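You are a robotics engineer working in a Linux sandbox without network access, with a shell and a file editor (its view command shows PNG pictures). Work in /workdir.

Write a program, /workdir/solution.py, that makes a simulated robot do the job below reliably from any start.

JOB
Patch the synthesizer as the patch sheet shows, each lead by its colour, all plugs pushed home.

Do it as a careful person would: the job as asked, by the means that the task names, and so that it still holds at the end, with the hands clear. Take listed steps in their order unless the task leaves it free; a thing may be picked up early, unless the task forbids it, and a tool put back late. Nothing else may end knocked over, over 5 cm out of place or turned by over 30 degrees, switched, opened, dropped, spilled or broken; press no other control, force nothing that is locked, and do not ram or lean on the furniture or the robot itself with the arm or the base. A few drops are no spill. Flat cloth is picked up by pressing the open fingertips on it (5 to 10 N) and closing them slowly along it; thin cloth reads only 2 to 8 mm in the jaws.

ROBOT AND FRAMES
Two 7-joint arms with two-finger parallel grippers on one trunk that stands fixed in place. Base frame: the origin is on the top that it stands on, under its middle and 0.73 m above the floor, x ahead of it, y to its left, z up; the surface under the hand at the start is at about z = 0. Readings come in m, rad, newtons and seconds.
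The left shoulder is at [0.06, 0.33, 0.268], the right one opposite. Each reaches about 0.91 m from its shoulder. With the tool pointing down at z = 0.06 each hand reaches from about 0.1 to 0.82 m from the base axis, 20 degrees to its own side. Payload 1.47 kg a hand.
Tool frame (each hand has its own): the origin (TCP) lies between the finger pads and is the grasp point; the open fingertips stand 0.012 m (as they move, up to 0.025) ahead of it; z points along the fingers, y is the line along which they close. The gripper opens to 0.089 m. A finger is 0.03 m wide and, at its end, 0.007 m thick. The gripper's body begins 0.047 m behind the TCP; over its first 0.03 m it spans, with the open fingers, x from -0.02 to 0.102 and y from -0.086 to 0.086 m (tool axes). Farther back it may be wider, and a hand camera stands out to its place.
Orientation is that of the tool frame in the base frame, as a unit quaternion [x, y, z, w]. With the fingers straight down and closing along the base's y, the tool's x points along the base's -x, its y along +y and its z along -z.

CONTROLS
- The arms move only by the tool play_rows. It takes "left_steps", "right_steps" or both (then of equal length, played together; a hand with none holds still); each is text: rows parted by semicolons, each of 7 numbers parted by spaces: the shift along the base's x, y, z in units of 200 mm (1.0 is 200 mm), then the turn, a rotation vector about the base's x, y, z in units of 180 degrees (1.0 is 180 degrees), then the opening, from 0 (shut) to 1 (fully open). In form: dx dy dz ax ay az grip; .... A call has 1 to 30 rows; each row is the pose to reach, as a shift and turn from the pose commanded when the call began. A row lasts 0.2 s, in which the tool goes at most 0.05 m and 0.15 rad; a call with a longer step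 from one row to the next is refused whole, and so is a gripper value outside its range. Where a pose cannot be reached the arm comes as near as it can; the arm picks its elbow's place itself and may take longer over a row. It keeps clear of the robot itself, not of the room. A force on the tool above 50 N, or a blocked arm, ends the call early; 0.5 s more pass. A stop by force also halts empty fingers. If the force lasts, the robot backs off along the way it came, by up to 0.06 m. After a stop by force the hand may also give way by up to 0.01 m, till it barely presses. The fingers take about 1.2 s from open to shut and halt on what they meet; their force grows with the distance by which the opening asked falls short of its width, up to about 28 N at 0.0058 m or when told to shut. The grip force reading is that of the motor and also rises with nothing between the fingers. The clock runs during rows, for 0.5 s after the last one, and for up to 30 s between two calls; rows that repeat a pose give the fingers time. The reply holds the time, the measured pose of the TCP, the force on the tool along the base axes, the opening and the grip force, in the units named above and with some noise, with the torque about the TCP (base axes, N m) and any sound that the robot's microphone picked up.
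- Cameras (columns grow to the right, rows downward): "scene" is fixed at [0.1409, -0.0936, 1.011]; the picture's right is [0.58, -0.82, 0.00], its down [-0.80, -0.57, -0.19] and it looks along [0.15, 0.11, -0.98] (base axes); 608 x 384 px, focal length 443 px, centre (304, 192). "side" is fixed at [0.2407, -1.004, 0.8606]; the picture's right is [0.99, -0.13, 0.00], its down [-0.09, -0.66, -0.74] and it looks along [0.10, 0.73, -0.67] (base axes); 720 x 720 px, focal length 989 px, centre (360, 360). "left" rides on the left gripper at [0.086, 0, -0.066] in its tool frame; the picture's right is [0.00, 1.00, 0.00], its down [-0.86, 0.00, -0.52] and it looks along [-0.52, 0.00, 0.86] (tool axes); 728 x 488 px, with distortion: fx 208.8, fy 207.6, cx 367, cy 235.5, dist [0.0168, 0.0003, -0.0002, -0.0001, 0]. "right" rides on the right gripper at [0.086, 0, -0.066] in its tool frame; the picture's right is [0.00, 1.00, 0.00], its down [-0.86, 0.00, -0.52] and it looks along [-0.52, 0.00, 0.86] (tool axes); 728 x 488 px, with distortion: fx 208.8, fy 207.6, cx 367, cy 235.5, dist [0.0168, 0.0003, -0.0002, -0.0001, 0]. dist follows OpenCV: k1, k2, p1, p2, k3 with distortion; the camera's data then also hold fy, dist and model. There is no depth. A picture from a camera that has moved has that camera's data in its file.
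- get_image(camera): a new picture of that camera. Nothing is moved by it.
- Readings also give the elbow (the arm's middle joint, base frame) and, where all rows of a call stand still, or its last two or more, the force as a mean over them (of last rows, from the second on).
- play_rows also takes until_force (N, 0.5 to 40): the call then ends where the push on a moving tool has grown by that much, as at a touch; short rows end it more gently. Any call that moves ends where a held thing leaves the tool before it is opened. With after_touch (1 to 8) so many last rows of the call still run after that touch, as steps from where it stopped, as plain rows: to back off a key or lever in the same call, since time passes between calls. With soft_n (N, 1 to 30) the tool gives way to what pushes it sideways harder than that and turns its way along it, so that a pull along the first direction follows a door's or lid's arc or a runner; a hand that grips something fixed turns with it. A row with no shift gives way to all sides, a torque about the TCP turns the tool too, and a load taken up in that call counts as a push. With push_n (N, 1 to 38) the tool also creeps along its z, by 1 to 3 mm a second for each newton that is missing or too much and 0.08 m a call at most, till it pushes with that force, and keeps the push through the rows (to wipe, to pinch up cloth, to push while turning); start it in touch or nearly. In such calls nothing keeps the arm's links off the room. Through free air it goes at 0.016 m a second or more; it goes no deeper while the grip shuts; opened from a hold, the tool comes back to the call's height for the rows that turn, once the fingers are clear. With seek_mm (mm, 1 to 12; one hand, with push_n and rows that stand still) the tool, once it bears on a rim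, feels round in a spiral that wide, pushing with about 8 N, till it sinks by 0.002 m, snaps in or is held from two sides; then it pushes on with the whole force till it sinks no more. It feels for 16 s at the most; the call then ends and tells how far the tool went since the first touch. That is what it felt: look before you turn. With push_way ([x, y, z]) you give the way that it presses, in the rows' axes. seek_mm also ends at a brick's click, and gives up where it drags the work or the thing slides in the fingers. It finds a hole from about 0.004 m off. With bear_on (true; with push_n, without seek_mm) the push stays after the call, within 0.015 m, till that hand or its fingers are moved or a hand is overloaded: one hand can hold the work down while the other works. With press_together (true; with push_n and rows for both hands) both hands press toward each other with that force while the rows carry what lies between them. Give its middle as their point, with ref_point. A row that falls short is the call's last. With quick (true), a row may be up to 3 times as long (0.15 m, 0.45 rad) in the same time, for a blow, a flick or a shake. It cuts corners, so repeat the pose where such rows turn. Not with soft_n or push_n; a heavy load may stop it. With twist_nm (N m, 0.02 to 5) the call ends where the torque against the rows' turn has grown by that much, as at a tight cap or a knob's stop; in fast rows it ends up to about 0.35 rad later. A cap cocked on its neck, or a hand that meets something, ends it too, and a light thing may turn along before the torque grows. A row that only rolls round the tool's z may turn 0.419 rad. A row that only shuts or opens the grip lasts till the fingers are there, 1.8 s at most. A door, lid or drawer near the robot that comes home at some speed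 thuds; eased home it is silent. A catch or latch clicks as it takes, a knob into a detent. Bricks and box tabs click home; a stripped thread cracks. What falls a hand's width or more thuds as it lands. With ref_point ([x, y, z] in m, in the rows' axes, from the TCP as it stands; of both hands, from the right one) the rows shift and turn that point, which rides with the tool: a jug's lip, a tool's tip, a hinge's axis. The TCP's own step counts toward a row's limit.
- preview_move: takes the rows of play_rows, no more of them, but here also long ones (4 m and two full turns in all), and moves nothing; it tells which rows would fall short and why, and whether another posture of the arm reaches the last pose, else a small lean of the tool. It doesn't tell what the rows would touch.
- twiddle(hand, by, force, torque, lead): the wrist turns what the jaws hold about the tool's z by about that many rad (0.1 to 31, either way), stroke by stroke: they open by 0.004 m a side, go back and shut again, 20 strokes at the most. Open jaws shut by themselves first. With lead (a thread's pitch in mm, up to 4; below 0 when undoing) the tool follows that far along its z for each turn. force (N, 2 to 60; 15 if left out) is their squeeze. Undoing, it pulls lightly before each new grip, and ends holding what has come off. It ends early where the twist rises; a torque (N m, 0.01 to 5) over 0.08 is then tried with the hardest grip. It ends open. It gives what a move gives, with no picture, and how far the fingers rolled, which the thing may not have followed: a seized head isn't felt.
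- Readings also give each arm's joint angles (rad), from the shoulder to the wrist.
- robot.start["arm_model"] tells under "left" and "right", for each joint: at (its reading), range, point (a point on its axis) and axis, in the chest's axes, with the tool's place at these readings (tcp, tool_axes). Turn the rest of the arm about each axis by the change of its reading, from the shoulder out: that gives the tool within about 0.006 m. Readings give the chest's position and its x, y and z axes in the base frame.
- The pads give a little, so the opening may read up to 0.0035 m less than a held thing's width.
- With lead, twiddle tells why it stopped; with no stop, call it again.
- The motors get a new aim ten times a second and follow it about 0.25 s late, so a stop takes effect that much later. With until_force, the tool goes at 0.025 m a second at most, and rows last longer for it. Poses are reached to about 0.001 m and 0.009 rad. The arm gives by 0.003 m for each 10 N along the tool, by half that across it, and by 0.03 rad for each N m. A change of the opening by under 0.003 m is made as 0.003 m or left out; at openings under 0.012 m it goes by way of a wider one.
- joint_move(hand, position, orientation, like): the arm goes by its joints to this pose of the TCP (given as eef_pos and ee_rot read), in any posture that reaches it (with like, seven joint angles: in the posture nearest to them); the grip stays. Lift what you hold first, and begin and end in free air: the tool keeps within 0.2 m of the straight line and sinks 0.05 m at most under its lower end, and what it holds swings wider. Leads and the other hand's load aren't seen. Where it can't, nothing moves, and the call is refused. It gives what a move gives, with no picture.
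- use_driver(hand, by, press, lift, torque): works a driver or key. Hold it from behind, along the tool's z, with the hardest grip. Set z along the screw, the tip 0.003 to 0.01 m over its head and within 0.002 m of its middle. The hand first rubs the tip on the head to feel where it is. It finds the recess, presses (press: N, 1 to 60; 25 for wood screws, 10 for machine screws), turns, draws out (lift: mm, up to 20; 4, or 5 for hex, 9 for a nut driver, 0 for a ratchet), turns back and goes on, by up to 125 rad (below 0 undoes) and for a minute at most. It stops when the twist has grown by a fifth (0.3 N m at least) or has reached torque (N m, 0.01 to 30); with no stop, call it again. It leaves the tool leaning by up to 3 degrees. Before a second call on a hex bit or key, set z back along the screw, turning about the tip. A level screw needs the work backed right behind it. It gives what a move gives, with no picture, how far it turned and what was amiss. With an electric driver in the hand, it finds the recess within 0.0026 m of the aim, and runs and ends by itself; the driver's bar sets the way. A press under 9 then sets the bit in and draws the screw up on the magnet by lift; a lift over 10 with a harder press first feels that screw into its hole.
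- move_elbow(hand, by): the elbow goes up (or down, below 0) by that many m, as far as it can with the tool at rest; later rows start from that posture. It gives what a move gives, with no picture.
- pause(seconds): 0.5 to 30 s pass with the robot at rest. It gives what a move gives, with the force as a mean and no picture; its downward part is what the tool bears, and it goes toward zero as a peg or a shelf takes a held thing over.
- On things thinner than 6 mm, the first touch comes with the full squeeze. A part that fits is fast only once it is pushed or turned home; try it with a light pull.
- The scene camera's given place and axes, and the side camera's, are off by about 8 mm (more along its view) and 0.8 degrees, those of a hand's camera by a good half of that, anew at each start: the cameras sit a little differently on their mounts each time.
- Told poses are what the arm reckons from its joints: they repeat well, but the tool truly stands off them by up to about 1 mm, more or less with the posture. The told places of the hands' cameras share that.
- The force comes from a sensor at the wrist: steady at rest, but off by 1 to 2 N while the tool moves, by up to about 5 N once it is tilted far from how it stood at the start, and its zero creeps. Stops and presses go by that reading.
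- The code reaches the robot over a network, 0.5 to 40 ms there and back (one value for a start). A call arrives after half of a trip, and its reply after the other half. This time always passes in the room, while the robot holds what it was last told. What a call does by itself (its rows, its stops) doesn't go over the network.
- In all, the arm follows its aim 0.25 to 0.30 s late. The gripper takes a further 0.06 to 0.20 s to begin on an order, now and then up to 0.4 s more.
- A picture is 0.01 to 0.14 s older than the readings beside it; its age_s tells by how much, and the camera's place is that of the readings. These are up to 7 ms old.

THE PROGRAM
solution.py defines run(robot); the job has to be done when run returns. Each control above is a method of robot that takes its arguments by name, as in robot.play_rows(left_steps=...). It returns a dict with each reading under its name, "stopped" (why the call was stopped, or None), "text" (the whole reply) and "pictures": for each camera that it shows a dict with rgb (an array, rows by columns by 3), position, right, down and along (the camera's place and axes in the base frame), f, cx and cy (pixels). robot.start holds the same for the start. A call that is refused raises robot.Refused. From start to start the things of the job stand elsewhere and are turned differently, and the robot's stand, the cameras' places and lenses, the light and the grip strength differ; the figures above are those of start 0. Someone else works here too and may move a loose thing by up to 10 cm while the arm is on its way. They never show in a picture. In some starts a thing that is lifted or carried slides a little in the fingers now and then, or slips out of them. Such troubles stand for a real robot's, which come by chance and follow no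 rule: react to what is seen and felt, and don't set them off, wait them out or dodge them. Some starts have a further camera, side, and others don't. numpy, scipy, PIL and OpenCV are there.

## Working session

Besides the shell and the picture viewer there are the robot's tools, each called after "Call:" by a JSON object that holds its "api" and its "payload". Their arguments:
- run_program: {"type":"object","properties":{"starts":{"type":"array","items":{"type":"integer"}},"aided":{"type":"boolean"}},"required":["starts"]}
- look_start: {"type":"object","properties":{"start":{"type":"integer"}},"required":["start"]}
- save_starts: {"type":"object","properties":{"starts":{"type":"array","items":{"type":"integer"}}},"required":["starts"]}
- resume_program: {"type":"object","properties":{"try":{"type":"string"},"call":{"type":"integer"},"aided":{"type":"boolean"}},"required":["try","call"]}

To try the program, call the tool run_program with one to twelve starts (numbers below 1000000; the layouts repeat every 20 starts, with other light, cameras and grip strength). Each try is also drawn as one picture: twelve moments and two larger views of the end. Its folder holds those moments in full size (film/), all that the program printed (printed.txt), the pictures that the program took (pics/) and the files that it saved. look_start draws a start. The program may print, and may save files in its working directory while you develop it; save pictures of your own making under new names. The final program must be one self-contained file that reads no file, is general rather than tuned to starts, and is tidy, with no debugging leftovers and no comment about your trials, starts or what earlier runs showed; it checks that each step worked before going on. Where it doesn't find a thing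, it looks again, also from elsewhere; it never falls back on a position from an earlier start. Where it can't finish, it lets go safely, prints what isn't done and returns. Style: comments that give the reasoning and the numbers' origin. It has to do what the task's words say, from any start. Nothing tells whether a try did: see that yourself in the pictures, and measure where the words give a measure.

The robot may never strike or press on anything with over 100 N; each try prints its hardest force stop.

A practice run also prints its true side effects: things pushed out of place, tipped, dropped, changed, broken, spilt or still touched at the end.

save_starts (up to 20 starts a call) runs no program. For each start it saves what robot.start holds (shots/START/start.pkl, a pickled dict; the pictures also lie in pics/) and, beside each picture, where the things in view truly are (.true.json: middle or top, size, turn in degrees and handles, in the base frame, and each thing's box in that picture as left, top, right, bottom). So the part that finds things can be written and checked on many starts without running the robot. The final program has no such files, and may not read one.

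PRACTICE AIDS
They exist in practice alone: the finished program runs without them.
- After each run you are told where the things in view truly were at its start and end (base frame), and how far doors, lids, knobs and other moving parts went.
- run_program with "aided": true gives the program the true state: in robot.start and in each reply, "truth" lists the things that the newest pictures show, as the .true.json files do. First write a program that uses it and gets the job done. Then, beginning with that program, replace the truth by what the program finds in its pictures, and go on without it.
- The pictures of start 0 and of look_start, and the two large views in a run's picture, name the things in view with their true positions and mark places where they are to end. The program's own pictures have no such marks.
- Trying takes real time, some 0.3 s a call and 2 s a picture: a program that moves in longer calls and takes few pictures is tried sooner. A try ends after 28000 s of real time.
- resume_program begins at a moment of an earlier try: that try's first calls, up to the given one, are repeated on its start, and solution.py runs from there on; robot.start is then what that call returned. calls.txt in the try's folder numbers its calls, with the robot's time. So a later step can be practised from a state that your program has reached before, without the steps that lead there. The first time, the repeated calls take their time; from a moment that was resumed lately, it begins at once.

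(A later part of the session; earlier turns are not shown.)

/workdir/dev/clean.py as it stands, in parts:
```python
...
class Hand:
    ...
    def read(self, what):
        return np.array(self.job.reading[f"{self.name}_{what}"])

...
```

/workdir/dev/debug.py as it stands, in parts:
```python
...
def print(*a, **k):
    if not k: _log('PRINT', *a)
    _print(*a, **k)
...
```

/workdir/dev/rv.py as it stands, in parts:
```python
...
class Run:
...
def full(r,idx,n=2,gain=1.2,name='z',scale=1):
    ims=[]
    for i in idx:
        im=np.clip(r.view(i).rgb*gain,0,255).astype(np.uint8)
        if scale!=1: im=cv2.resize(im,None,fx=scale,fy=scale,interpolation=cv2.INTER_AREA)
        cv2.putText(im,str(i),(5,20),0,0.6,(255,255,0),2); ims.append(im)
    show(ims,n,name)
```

View /workdir/runs/015_start0/film.png

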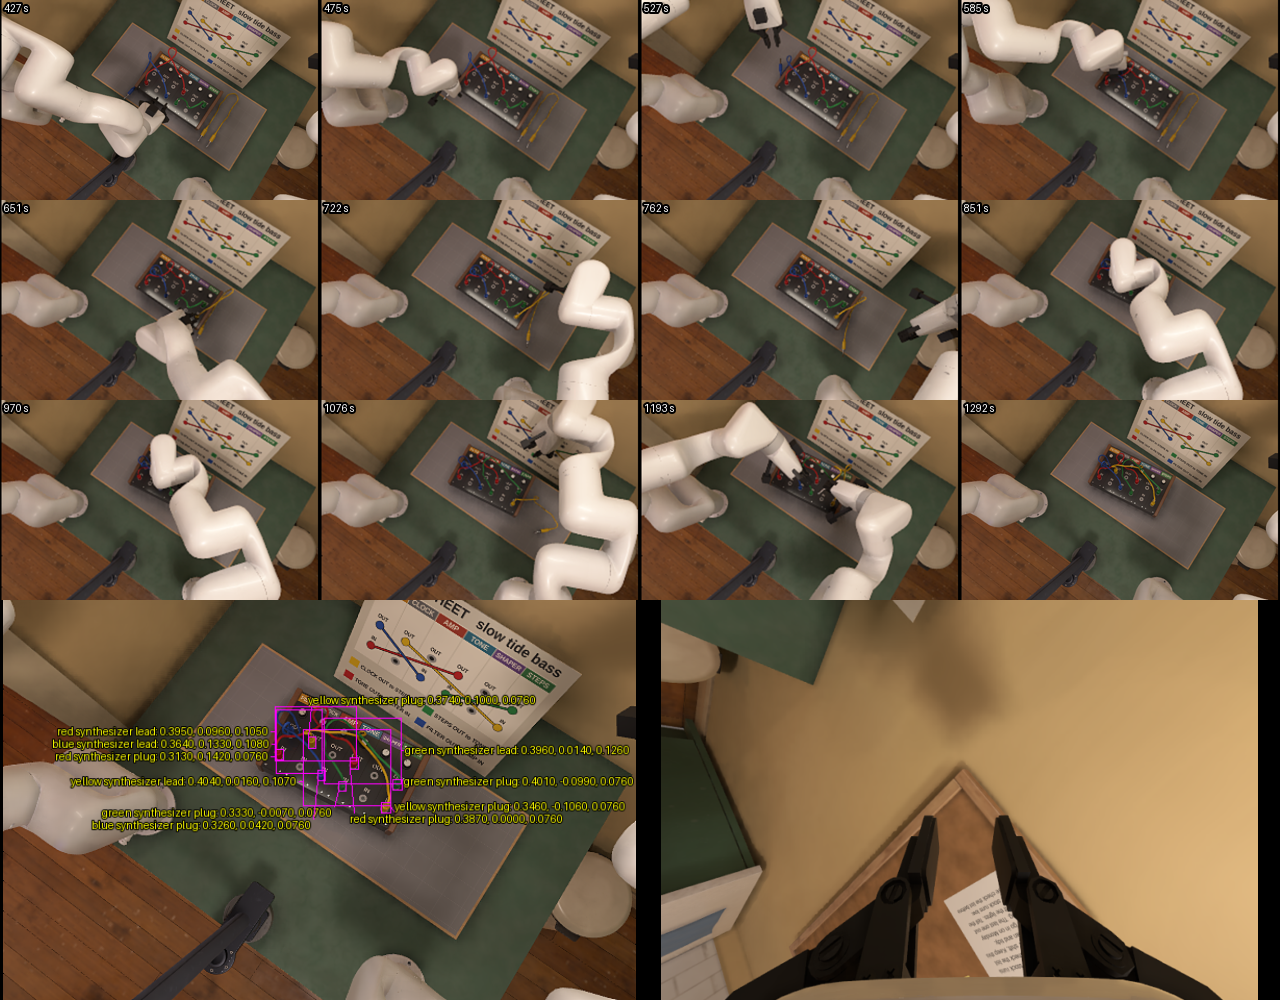

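```bash
cd /workdir && awk '/^\[ 229\] regrip/,/^\[ 299\]/' runs/015_start0/log.txt | cut -c1-175; python3 -c "
exec(open('dev/rv.py').read())
r=Run('015'); print([(i,v['hand'],len(v['seated'])) for i,v in enumerate(r.V)][20:36])"
```

```text
[ 229] regrip yellow
[ 230]     play_ l #223 t779 [0.5601, 0.3302, 0.5727] q [-0.01 -0.45  0.    1.95  0.01  0.7  -2.31]  F [2.0, -0.5, -1.0] w 0.04  
[ 231]     joint r #224 t780 [0.2416, -0.2443, 0.1321] q [-0.11 -0.51  0.6   2.71  0.18  1.3   2.8 ] dq0.00 F [0.5, -0.3, -1.0] w 0.0149  
[ 232]     joint r #225 t782 [0.2423, -0.2445, 0.2242] q [ 0.11 -0.59  0.32  2.53  0.07  1.6   2.86] dq0.03 F [0.5, -0.4, -1.5] w 0.0149  
[ 235]     joint r #226 t784 [0.3199, -0.1217, 0.2379] q [-0.07 -0.63  0.3   2.65  0.89  1.24  2.82] dq0.00 F [0.4, -0.1, -0.6] w 0.0149  
[ 236]     joint r #227 t784 [0.3528, -0.1181, 0.2549] q [-0.1  -0.64  0.29  2.68  1.07  1.15  2.82] dq0.01 F [0.5, 0.1, -0.6] w 0.0149  
[ 237]     joint l #228 t786 [0.5415, 0.244, 0.5123] q [ 0.   -0.47  0.11  2.05  0.22  0.76 -1.4 ] dq0.01 F [1.0, -0.8, -0.3] w 0.04  
[ 238]     joint l #229 t788 [0.5072, 0.1654, 0.454] q [-0.   -0.5   0.22  2.15  0.45  0.82 -0.5 ] dq0.00 F [1.4, -1.0, 0.0] w 0.04  
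[ 239]     joint l #230 t790 [0.4598, 0.0955, 0.4007] q [-0.01 -0.52  0.34  2.25  0.68  0.88  0.39] dq0.01 F [0.7, -1.4, 0.3] w 0.04  
[ 240]     joint l #231 t792 [0.4054, 0.038, 0.3515] q [-0.   -0.54  0.44  2.35  0.89  0.94  1.3 ] dq0.01 F [0.2, -1.5, 1.2] w 0.04  
[ 241]     joint l #232 t794 [0.3482, -0.0065, 0.3082] q [-0.01 -0.57  0.56  2.45  1.13  1.    2.19] dq0.01 F [0.2, -1.9, 1.1] w 0.04  
[ 241]     joint l #233 t795 [0.3229, -0.0222, 0.2914] q [-0.01 -0.58  0.6   2.5   1.23  1.02  2.59] dq0.01 F [-0.1, -2.0, 1.1] w 0.04  
[ 241]   probe c[ 0.3528 -0.1     0.2363] ax[-0.877  0.338 -0.342] [('y', [0.35, -0.099, 0.235], -122.0, 70), ('y', [0.31, -0.147, 0.076], -122.0, 0)]
[ 242]     joint l #234 t796 [0.3231, -0.0335, 0.2794] q [ 0.42 -0.44  0.31  2.51  1.1   0.78  2.66] dq0.01 F [-0.4, -1.9, 1.6] w 0.04  
[ 243]     joint l #235 t797 [0.3231, -0.0577, 0.2555] q [ 0.49 -0.33  0.32  2.49  1.16  0.67  2.62] dq0.02 F [-0.2, -1.0, 1.8] w 0.04  
[ 245]     play_ l #236 t799 [0.3233, -0.0785, 0.2348] q [ 0.52 -0.24  0.35  2.47  1.24  0.58  2.55]  F [-0.1, -1.4, 1.5] w 0.04 6 
[ 253]     play_ l #237 t805 [0.3222, -0.0765, 0.2311] q [ 0.52 -0.24  0.36  2.48  1.23  0.58  2.56]  F [-1.8, 1.0, -2.8] w 0.0073  
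[ 255]     play_ r #238 t806 [0.3523, -0.1183, 0.254] q [-0.1  -0.64  0.29  2.68  1.07  1.15  2.81]  F [1.2, -0.3, -0.5] w 0.0259  
[ 257]     joint r #239 t807 [0.3555, -0.1175, 0.2539] q [ 0.2  -0.48 -0.    2.58  0.88  1.15  2.89] dq0.01 F [1.0, -0.1, -1.3] w 0.0259  
[ 258]     joint r #240 t808 [0.3591, -0.118, 0.2532] q [ 0.15 -0.34  0.01  2.45  0.84  1.3   2.86] dq0.02 F [0.8, -0.2, -0.9] w 0.0259  
[ 259]     joint r #241 t809 [0.3631, -0.1165, 0.2525] q [ 0.15 -0.2  -0.    2.33  0.79  1.43  2.85] dq0.01 F [0.9, -0.6, -1.2] w 0.0259  
[ 261]     joint r #242 t810 [0.3658, -0.1154, 0.2509] q [ 0.16 -0.06 -0.01  2.2   0.75  1.57  2.85] dq0.01 F [1.1, -1.2, -0.7] w 0.0259  
[ 262]     joint r #243 t811 [0.3729, -0.1116, 0.2481] q [0.17 0.21 0.01 1.93 0.68 1.82 2.85] dq0.01 F [1.3, -1.5, -1.6] w 0.0259  
[ 264]     joint r #244 t812 [0.3783, -0.1075, 0.2433] q [0.22 0.48 0.   1.66 0.63 2.08 2.86] dq0.00 F [1.0, -1.9, -0.8] w 0.0259  
[ 265]     play_ r #245 t813 [0.3785, -0.1073, 0.2434] q [0.22 0.48 0.   1.66 0.63 2.08 2.86]  F [1.2, -2.0, -1.0] w 0.0259  
[ 267]     play_ r #246 t814 [0.3784, -0.1067, 0.244] q [0.22 0.48 0.   1.66 0.64 2.08 2.86]  F [0.7, 0.5, 1.6] w 0.0157  
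[ 270]     play_ l #247 t816 [0.3218, -0.077, 0.2286] q [ 0.52 -0.23  0.36  2.47  1.22  0.57  2.57]  F [0.1, -1.9, 1.6] w 0.03  
[ 271]     joint l #248 t817 [0.3217, -0.0443, 0.2619] q [ 0.48 -0.38  0.3   2.52  1.12  0.71  2.65] dq0.01 F [-0.6, -1.7, 0.8] w 0.03  
[ 273]     joint l #249 t818 [0.3216, -0.0279, 0.2784] q [ 0.41 -0.45  0.3   2.52  1.08  0.8   2.67] dq0.00 F [-0.4, -1.8, 1.4] w 0.03  
[ 275]     joint l #250 t819 [0.3866, 0.0073, 0.3214] q [ 0.34 -0.46  0.25  2.42  0.89  0.78  1.78] dq0.01 F [-0.1, -1.5, 0.6] w 0.03  
[ 278]     joint l #251 t821 [0.4474, 0.0573, 0.3688] q [ 0.26 -0.45  0.2   2.31  0.69  0.77  0.88] dq0.01 F [0.6, -1.3, 0.9] w 0.03  
[ 280]     joint l #252 t823 [0.4979, 0.1211, 0.4214] q [ 0.21 -0.45  0.13  2.22  0.49  0.74 -0.  ] dq0.02 F [1.0, -1.2, 0.4] w 0.03  
[ 282]     joint l #253 t824 [0.5361, 0.1971, 0.478] q [ 0.12 -0.45  0.08  2.11  0.3   0.73 -0.9 ] dq0.01 F [1.1, -1.4, 0.2] w 0.03  
[ 284]     joint l #254 t826 [0.5566, 0.2805, 0.5375] q [ 0.07 -0.45  0.01  2.01  0.09  0.71 -1.8 ] dq0.02 F [2.1, -0.5, -0.4] w 0.03  
[ 286]     joint l #255 t827 [0.5601, 0.33, 0.5723] q [-0.02 -0.45  0.01  1.95  0.01  0.7  -2.31] dq0.02 F [1.9, -0.5, -1.0] w 0.03  
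[ 286] insert yellow ('OUT', 1)
[ 286] bring ('OUT', 1)
[ 287]     joint r #256 t828 [0.3786, -0.1073, 0.2683] q [0.21 0.45 0.   1.62 0.65 2.13 2.9 ] dq0.00 F [1.2, -1.2, -1.9] w 0.0151  
[ 289]     joint r #257 t830 [0.3726, -0.0114, 0.2769] q [0.6  0.19 0.01 1.67 0.32 1.66 2.77] dq0.01 F [-0.3, -4.0, -5.3] w 0.0151  
[ 291]     joint r #258 t830 [0.3686, 0.0153, 0.2731] q [0.69 0.11 0.07 1.76 0.17 1.47 2.78] dq0.07 F [-0.2, -10.0, -9.7] w 0.0151  
[ 293]     joint r #259 t832 [0.365, 0.0479, 0.2655] q [ 0.77  0.04  0.13  1.88 -0.01  1.24  2.82] dq0.13 F [0.9, -5.7, -6.0] w 0.0151  
[ 295]     joint r #260 t833 [0.3645, 0.053, 0.1512] q [ 0.88  0.15  0.02  2.09 -0.    0.9   2.82] dq0.02 F [1.2, 0.6, 1.3] w 0.0151  
[ 296]     view 30 right [ 0.34  -0.026  0.209]
[ 296]   <- bring 9.7s 70
[ 299]     play_ r #261 t834 [0.3646, 0.0513, 0.1389] q [ 0.88  0.17  0.02  2.11 -0.    0.87  2.82]  F [0.4, 0.2, 0.3] w 0.0151 4 ['stopped in row 5 (right hand): TOUCH']
[(20, 'right', 7), (21, 'right', 7), (22, 'right', 7), (23, 'right', 7), (24, 'right', 7), (25, 'right', 7), (26, 'right', 7), (27, 'right', 7), (28, 'right', 7), (29, 'right', 7), (30, 'right', 7), (31, 'right', 7), (32, 'right', 7), (33, 'right', 7), (34, 'right', 7), (35, 'right', 7)]
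```

```bash
cd /workdir && awk '/^\[ 66[0-9]\] bring/,/^\[ 700\]/' runs/015_start0/log.txt | cut -c1-175 | head -24; awk '/bring/{c++} c>=1' runs/013_start0/log.txt | awk '/ bring /{p=1} /<- bring/{p=0} p' | cut -c1-60,100-150 | head -60; python3 -c "
exec(open('dev/rv.py').read())
r=Run('015'); full(r,[29,30,31,len(r.V)-6],2)"
```

```text
[ 665] bring ('OUT', 1)
[ 667]     joint r #495 t1224 [0.3775, -0.0618, 0.2704] q [ 0.5   0.5  -0.28  1.57  0.79  2.16  2.9 ] dq0.02 F [1.2, -1.2, -1.8] w 0.0151  
[ 668]     joint r #496 t1225 [0.3786, 0.0359, 0.281] q [ 0.68  0.32 -0.    1.48  0.34  1.71  2.73] dq0.00 F [1.0, -0.6, -1.5] w 0.0151  
[ 669]     joint r #497 t1226 [0.3762, 0.0676, 0.2802] q [0.78 0.25 0.03 1.56 0.17 1.51 2.7 ] dq0.03 F [0.3, -0.8, -1.1] w 0.0151  
[ 670]     joint r #498 t1227 [0.3735, 0.0983, 0.2699] q [ 0.87  0.18  0.07  1.7  -0.01  1.26  2.7 ] dq0.07 F [0.0, -0.1, -1.3] w 0.0151  
[ 672]     joint r #499 t1228 [0.374, 0.0984, 0.1499] q [ 0.92  0.28  0.02  1.92 -0.01  0.94  2.69] dq0.02 F [-0.1, -0.1, -0.5] w 0.0151  
[ 673]     view 52 right [0.363 0.016 0.208]
[ 673]   <- bring 7.6s 80
[ 675]     play_ r #500 t1229 [0.3742, 0.0985, 0.1392] q [ 0.92  0.3   0.02  1.93 -0.01  0.92  2.69]  F [-0.2, 0.0, 0.4] w 0.0151 4 
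[ 675]   probe c[0.3743 0.0985 0.1107] ax[ 0.003 -0.002 -1.   ] [('y', [0.374, 0.099, 0.109], 109.0, 0), ('y', [0.346, -0.106, 0.076], -113.0, 1)]
[ 685]   NOTE t1234 ['the right tool went since the first touch: [-0.0002, -0.0005, -0.0132]', 'stopped in row 5 (right hand): it sank and bears again, or is held from two sid
[ 685]     play_ r #501 t1234 [0.3746, 0.0981, 0.1122] q [ 0.92  0.34  0.02  1.96 -0.    0.84  2.68]  F [1.4, 1.4, -6.8] w 0.0151  ['the right tool went since the first touch:
[ 685]     view 53 right [0.364 0.016 0.17 ]
[ 685]   probe c[0.3746 0.0982 0.0837] ax[-0.001  0.003 -1.   ] [('y', [0.374, 0.099, 0.082], 109.0, 1), ('y', [0.346, -0.106, 0.076], -113.0, 1)]
[ 688]     play_ r #502 t1236 [0.3746, 0.0984, 0.113] q [ 0.92  0.34  0.02  1.96 -0.    0.85  2.68]  F [-0.2, -0.1, 1.9] w 0.0257  
[ 688] push_home ('OUT', 1)
[ 690]     joint r #503 t1236 [0.3739, 0.0982, 0.1483] q [ 0.92  0.28  0.02  1.92 -0.    0.94  2.69] dq0.02 F [0.7, 1.3, -0.9] w 0.0257  
[ 691]     play_ r #504 t1237 [0.3739, 0.0985, 0.1486] q [ 0.92  0.29  0.02  1.92 -0.01  0.94  2.7 ]  F [0.6, 0.9, -1.0] w 0.0257  
[ 693]     play_ r #505 t1239 [0.374, 0.0987, 0.1488] q [ 0.92  0.29  0.02  1.92 -0.01  0.94  2.69]  F [0.0, 0.4, 0.2] w 0.0105  
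[ 700]   NOTE t1243 ['heard: snap']
[  42] bring ('OUT', 3)
[  43]     joint r #51 t89 [0.2962, -0.3106, 0.0653] q [-0.5dq0.01 F [1.4, -1.2, -1.4] w 0.0151  
[  44]     joint r #52 t90 [0.309, -0.2449, 0.0976] q [-0.08q0.00 F [0.7, -1.0, -1.2] w 0.0151  
[  45]     joint r #53 t92 [0.3118, -0.2221, 0.1374] q [ 0.2dq0.01 F [0.2, -0.5, -0.9] w 0.0151  
[  46]     joint r #54 t93 [0.324, -0.1554, 0.1654] q [ 0.56q0.01 F [0.1, -0.2, -0.6] w 0.0151  
[  47]     joint r #55 t94 [0.3316, -0.1108, 0.1664] q [ 0.7dq0.00 F [0.2, 0.4, -0.3] w 0.0151  
[  49]     joint r #56 t95 [0.3408, -0.0671, 0.1507] q [ 0.8dq0.01 F [-0.3, 0.7, -0.3] w 0.0151  
[  50]     joint r #57 t97 [0.3457, -0.0445, 0.1442] q [ 0.9dq0.03 F [-0.3, 1.0, 0.0] w 0.0151  
[  51]     view 18 right [ 0.247 -0.031  0.154]
[ 108] bring ('IN', 0)
[ 109]     joint r #114 t191 [0.3753, -0.1068, 0.2839] q [ 0] dq0.02 F [1.0, -1.1, -1.2] w 0.0151  
[ 110]     joint r #115 t192 [0.3573, -0.0432, 0.2721] q [ 0] dq0.02 F [0.5, -0.9, -0.9] w 0.0151  
[ 111]     joint r #116 t193 [0.3374, 0.02, 0.2843] q [ 0.76q0.01 F [0.1, -0.8, -0.7] w 0.0151  
[ 113]     joint r #117 t194 [0.316, 0.0818, 0.2806] q [ 0.8dq0.10 F [-0.1, -0.5, -0.9] w 0.0151  
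[ 114]     joint r #118 t195 [0.3092, 0.102, 0.2694] q [ 0.9dq0.13 F [-0.1, 0.0, -0.5] w 0.0151  
[ 115]     joint r #119 t196 [0.3092, 0.1022, 0.1483] q [ 1. dq0.03 F [-0.3, 0.0, -0.4] w 0.0151  
[ 116]     view 25 right [0.335 0.18  0.206]
[ 155] bring ('IN', 3)
[ 157]     joint l #146 t249 [0.2958, 0.2646, 0.0693] q [-0. dq0.00 F [-0.4, -0.2, 0.0] w 0.0151  
[ 159]     joint l #147 t250 [0.251, 0.1871, 0.0968] q [ 0.2dq0.02 F [-0.5, -0.2, 0.0] w 0.0151  
[ 160]     joint l #148 t251 [0.2318, 0.1315, 0.1123] q [ 0. dq0.01 F [0.2, 0.3, -0.3] w 0.0151  
[ 162]     joint l #149 t252 [0.2302, 0.088, 0.1116] q [ 0.5dq0.05 F [0.4, -0.1, -0.8] w 0.0151  
[ 163]     joint l #150 t254 [0.2371, 0.0543, 0.1234] q [ 0. dq0.04 F [0.1, -0.1, -0.3] w 0.0151  
[ 166]     joint l #151 t255 [0.2554, 0.0107, 0.158] q [ 0.8dq0.00 F [0.8, -0.8, -0.4] w 0.0151  
[ 168]     joint l #152 t256 [0.2873, -0.0444, 0.1431] q [ 1] dq0.08 F [0.8, -0.7, -0.4] w 0.0151  
[ 169]     view 32 left [ 0.178 -0.024  0.133]
[ 240] bring ('OUT', 5)
[ 241]     joint l #207 t347 [0.2823, -0.0945, 0.3263] q [ 0] dq0.02 F [-0.1, -1.0, -0.3] w 0.0151  
[ 242]     joint l #208 t348 [0.3032, -0.1074, 0.2828] q [ 1] dq0.05 F [0.1, -1.2, 0.3] w 0.0151  
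[ 244]     joint l #209 t349 [0.3541, -0.1413, 0.2888] q [ 1] dq0.03 F [-0.2, -0.4, 0.3] w 0.0151  
[ 246]     joint l #210 t350 [0.3645, -0.148, 0.2216] q [ 1. dq0.01 F [0.2, 0.0, -0.4] w 0.0151  
[ 247]     joint l #211 t351 [0.3644, -0.1476, 0.1495] q [ 1] dq0.01 F [0.3, -0.4, -0.6] w 0.0151  
[ 248]     view 39 left [ 0.438 -0.192  0.221]
[ 298] bring ('IN', 2)
[ 299]     joint l #240 t408 [0.2964, 0.212, 0.083] q [-0.03q0.01 F [-0.5, -0.3, -0.3] w 0.0151  
[ 301]     joint l #241 t410 [0.2479, 0.1554, 0.1169] q [ 0. dq0.01 F [-0.4, 0.0, 0.2] w 0.0151  
[ 302]     joint l #242 t411 [0.2308, 0.0975, 0.116] q [ 0.4dq0.05 F [0.3, 0.1, -0.5] w 0.0151  
[ 303]     joint l #243 t412 [0.2347, 0.0785, 0.1141] q [ 0. dq0.04 F [-0.4, 0.2, -0.5] w 0.0151  
[ 304]     joint l #244 t412 [0.2436, 0.0591, 0.1495] q [ 0. dq0.02 F [0.2, -0.2, -0.1] w 0.0151  
[ 306]     joint l #245 t414 [0.2635, 0.0308, 0.1535] q [ 0. dq0.01 F [0.9, -0.1, -0.6] w 0.0151  
[ 308]     joint l #246 t415 [0.2889, 0.0019, 0.1423] q [ 1. dq0.04 F [0.6, 0.0, -0.9] w 0.0151  
[ 308]     view 46 left [0.177 0.003 0.143]
[ 437] bring ('IN', 5)
[ 440]     joint r #375 t634 [0.2935, -0.2225, 0.1136] q [ 0] dq0.01 F [0.4, -0.8, -1.4] w 0.0151  
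[ 442]     joint r #376 t635 [0.2922, -0.1952, 0.1607] q [ 0] dq0.01 F [0.2, -0.1, -1.2] w 0.0151  
[ 444]     joint r #377 t637 [0.2915, -0.1614, 0.1566] q [ 0] dq0.01 F [-0.1, 0.4, -0.5] w 0.0151  
[ 446]     joint r #378 t638 [0.2922, -0.1376, 0.1424] q [ 1] dq0.02 F [-0.3, 1.1, -0.4] w 0.0151  
[ 446]     view 79 right [ 0.204 -0.091  0.143]
```

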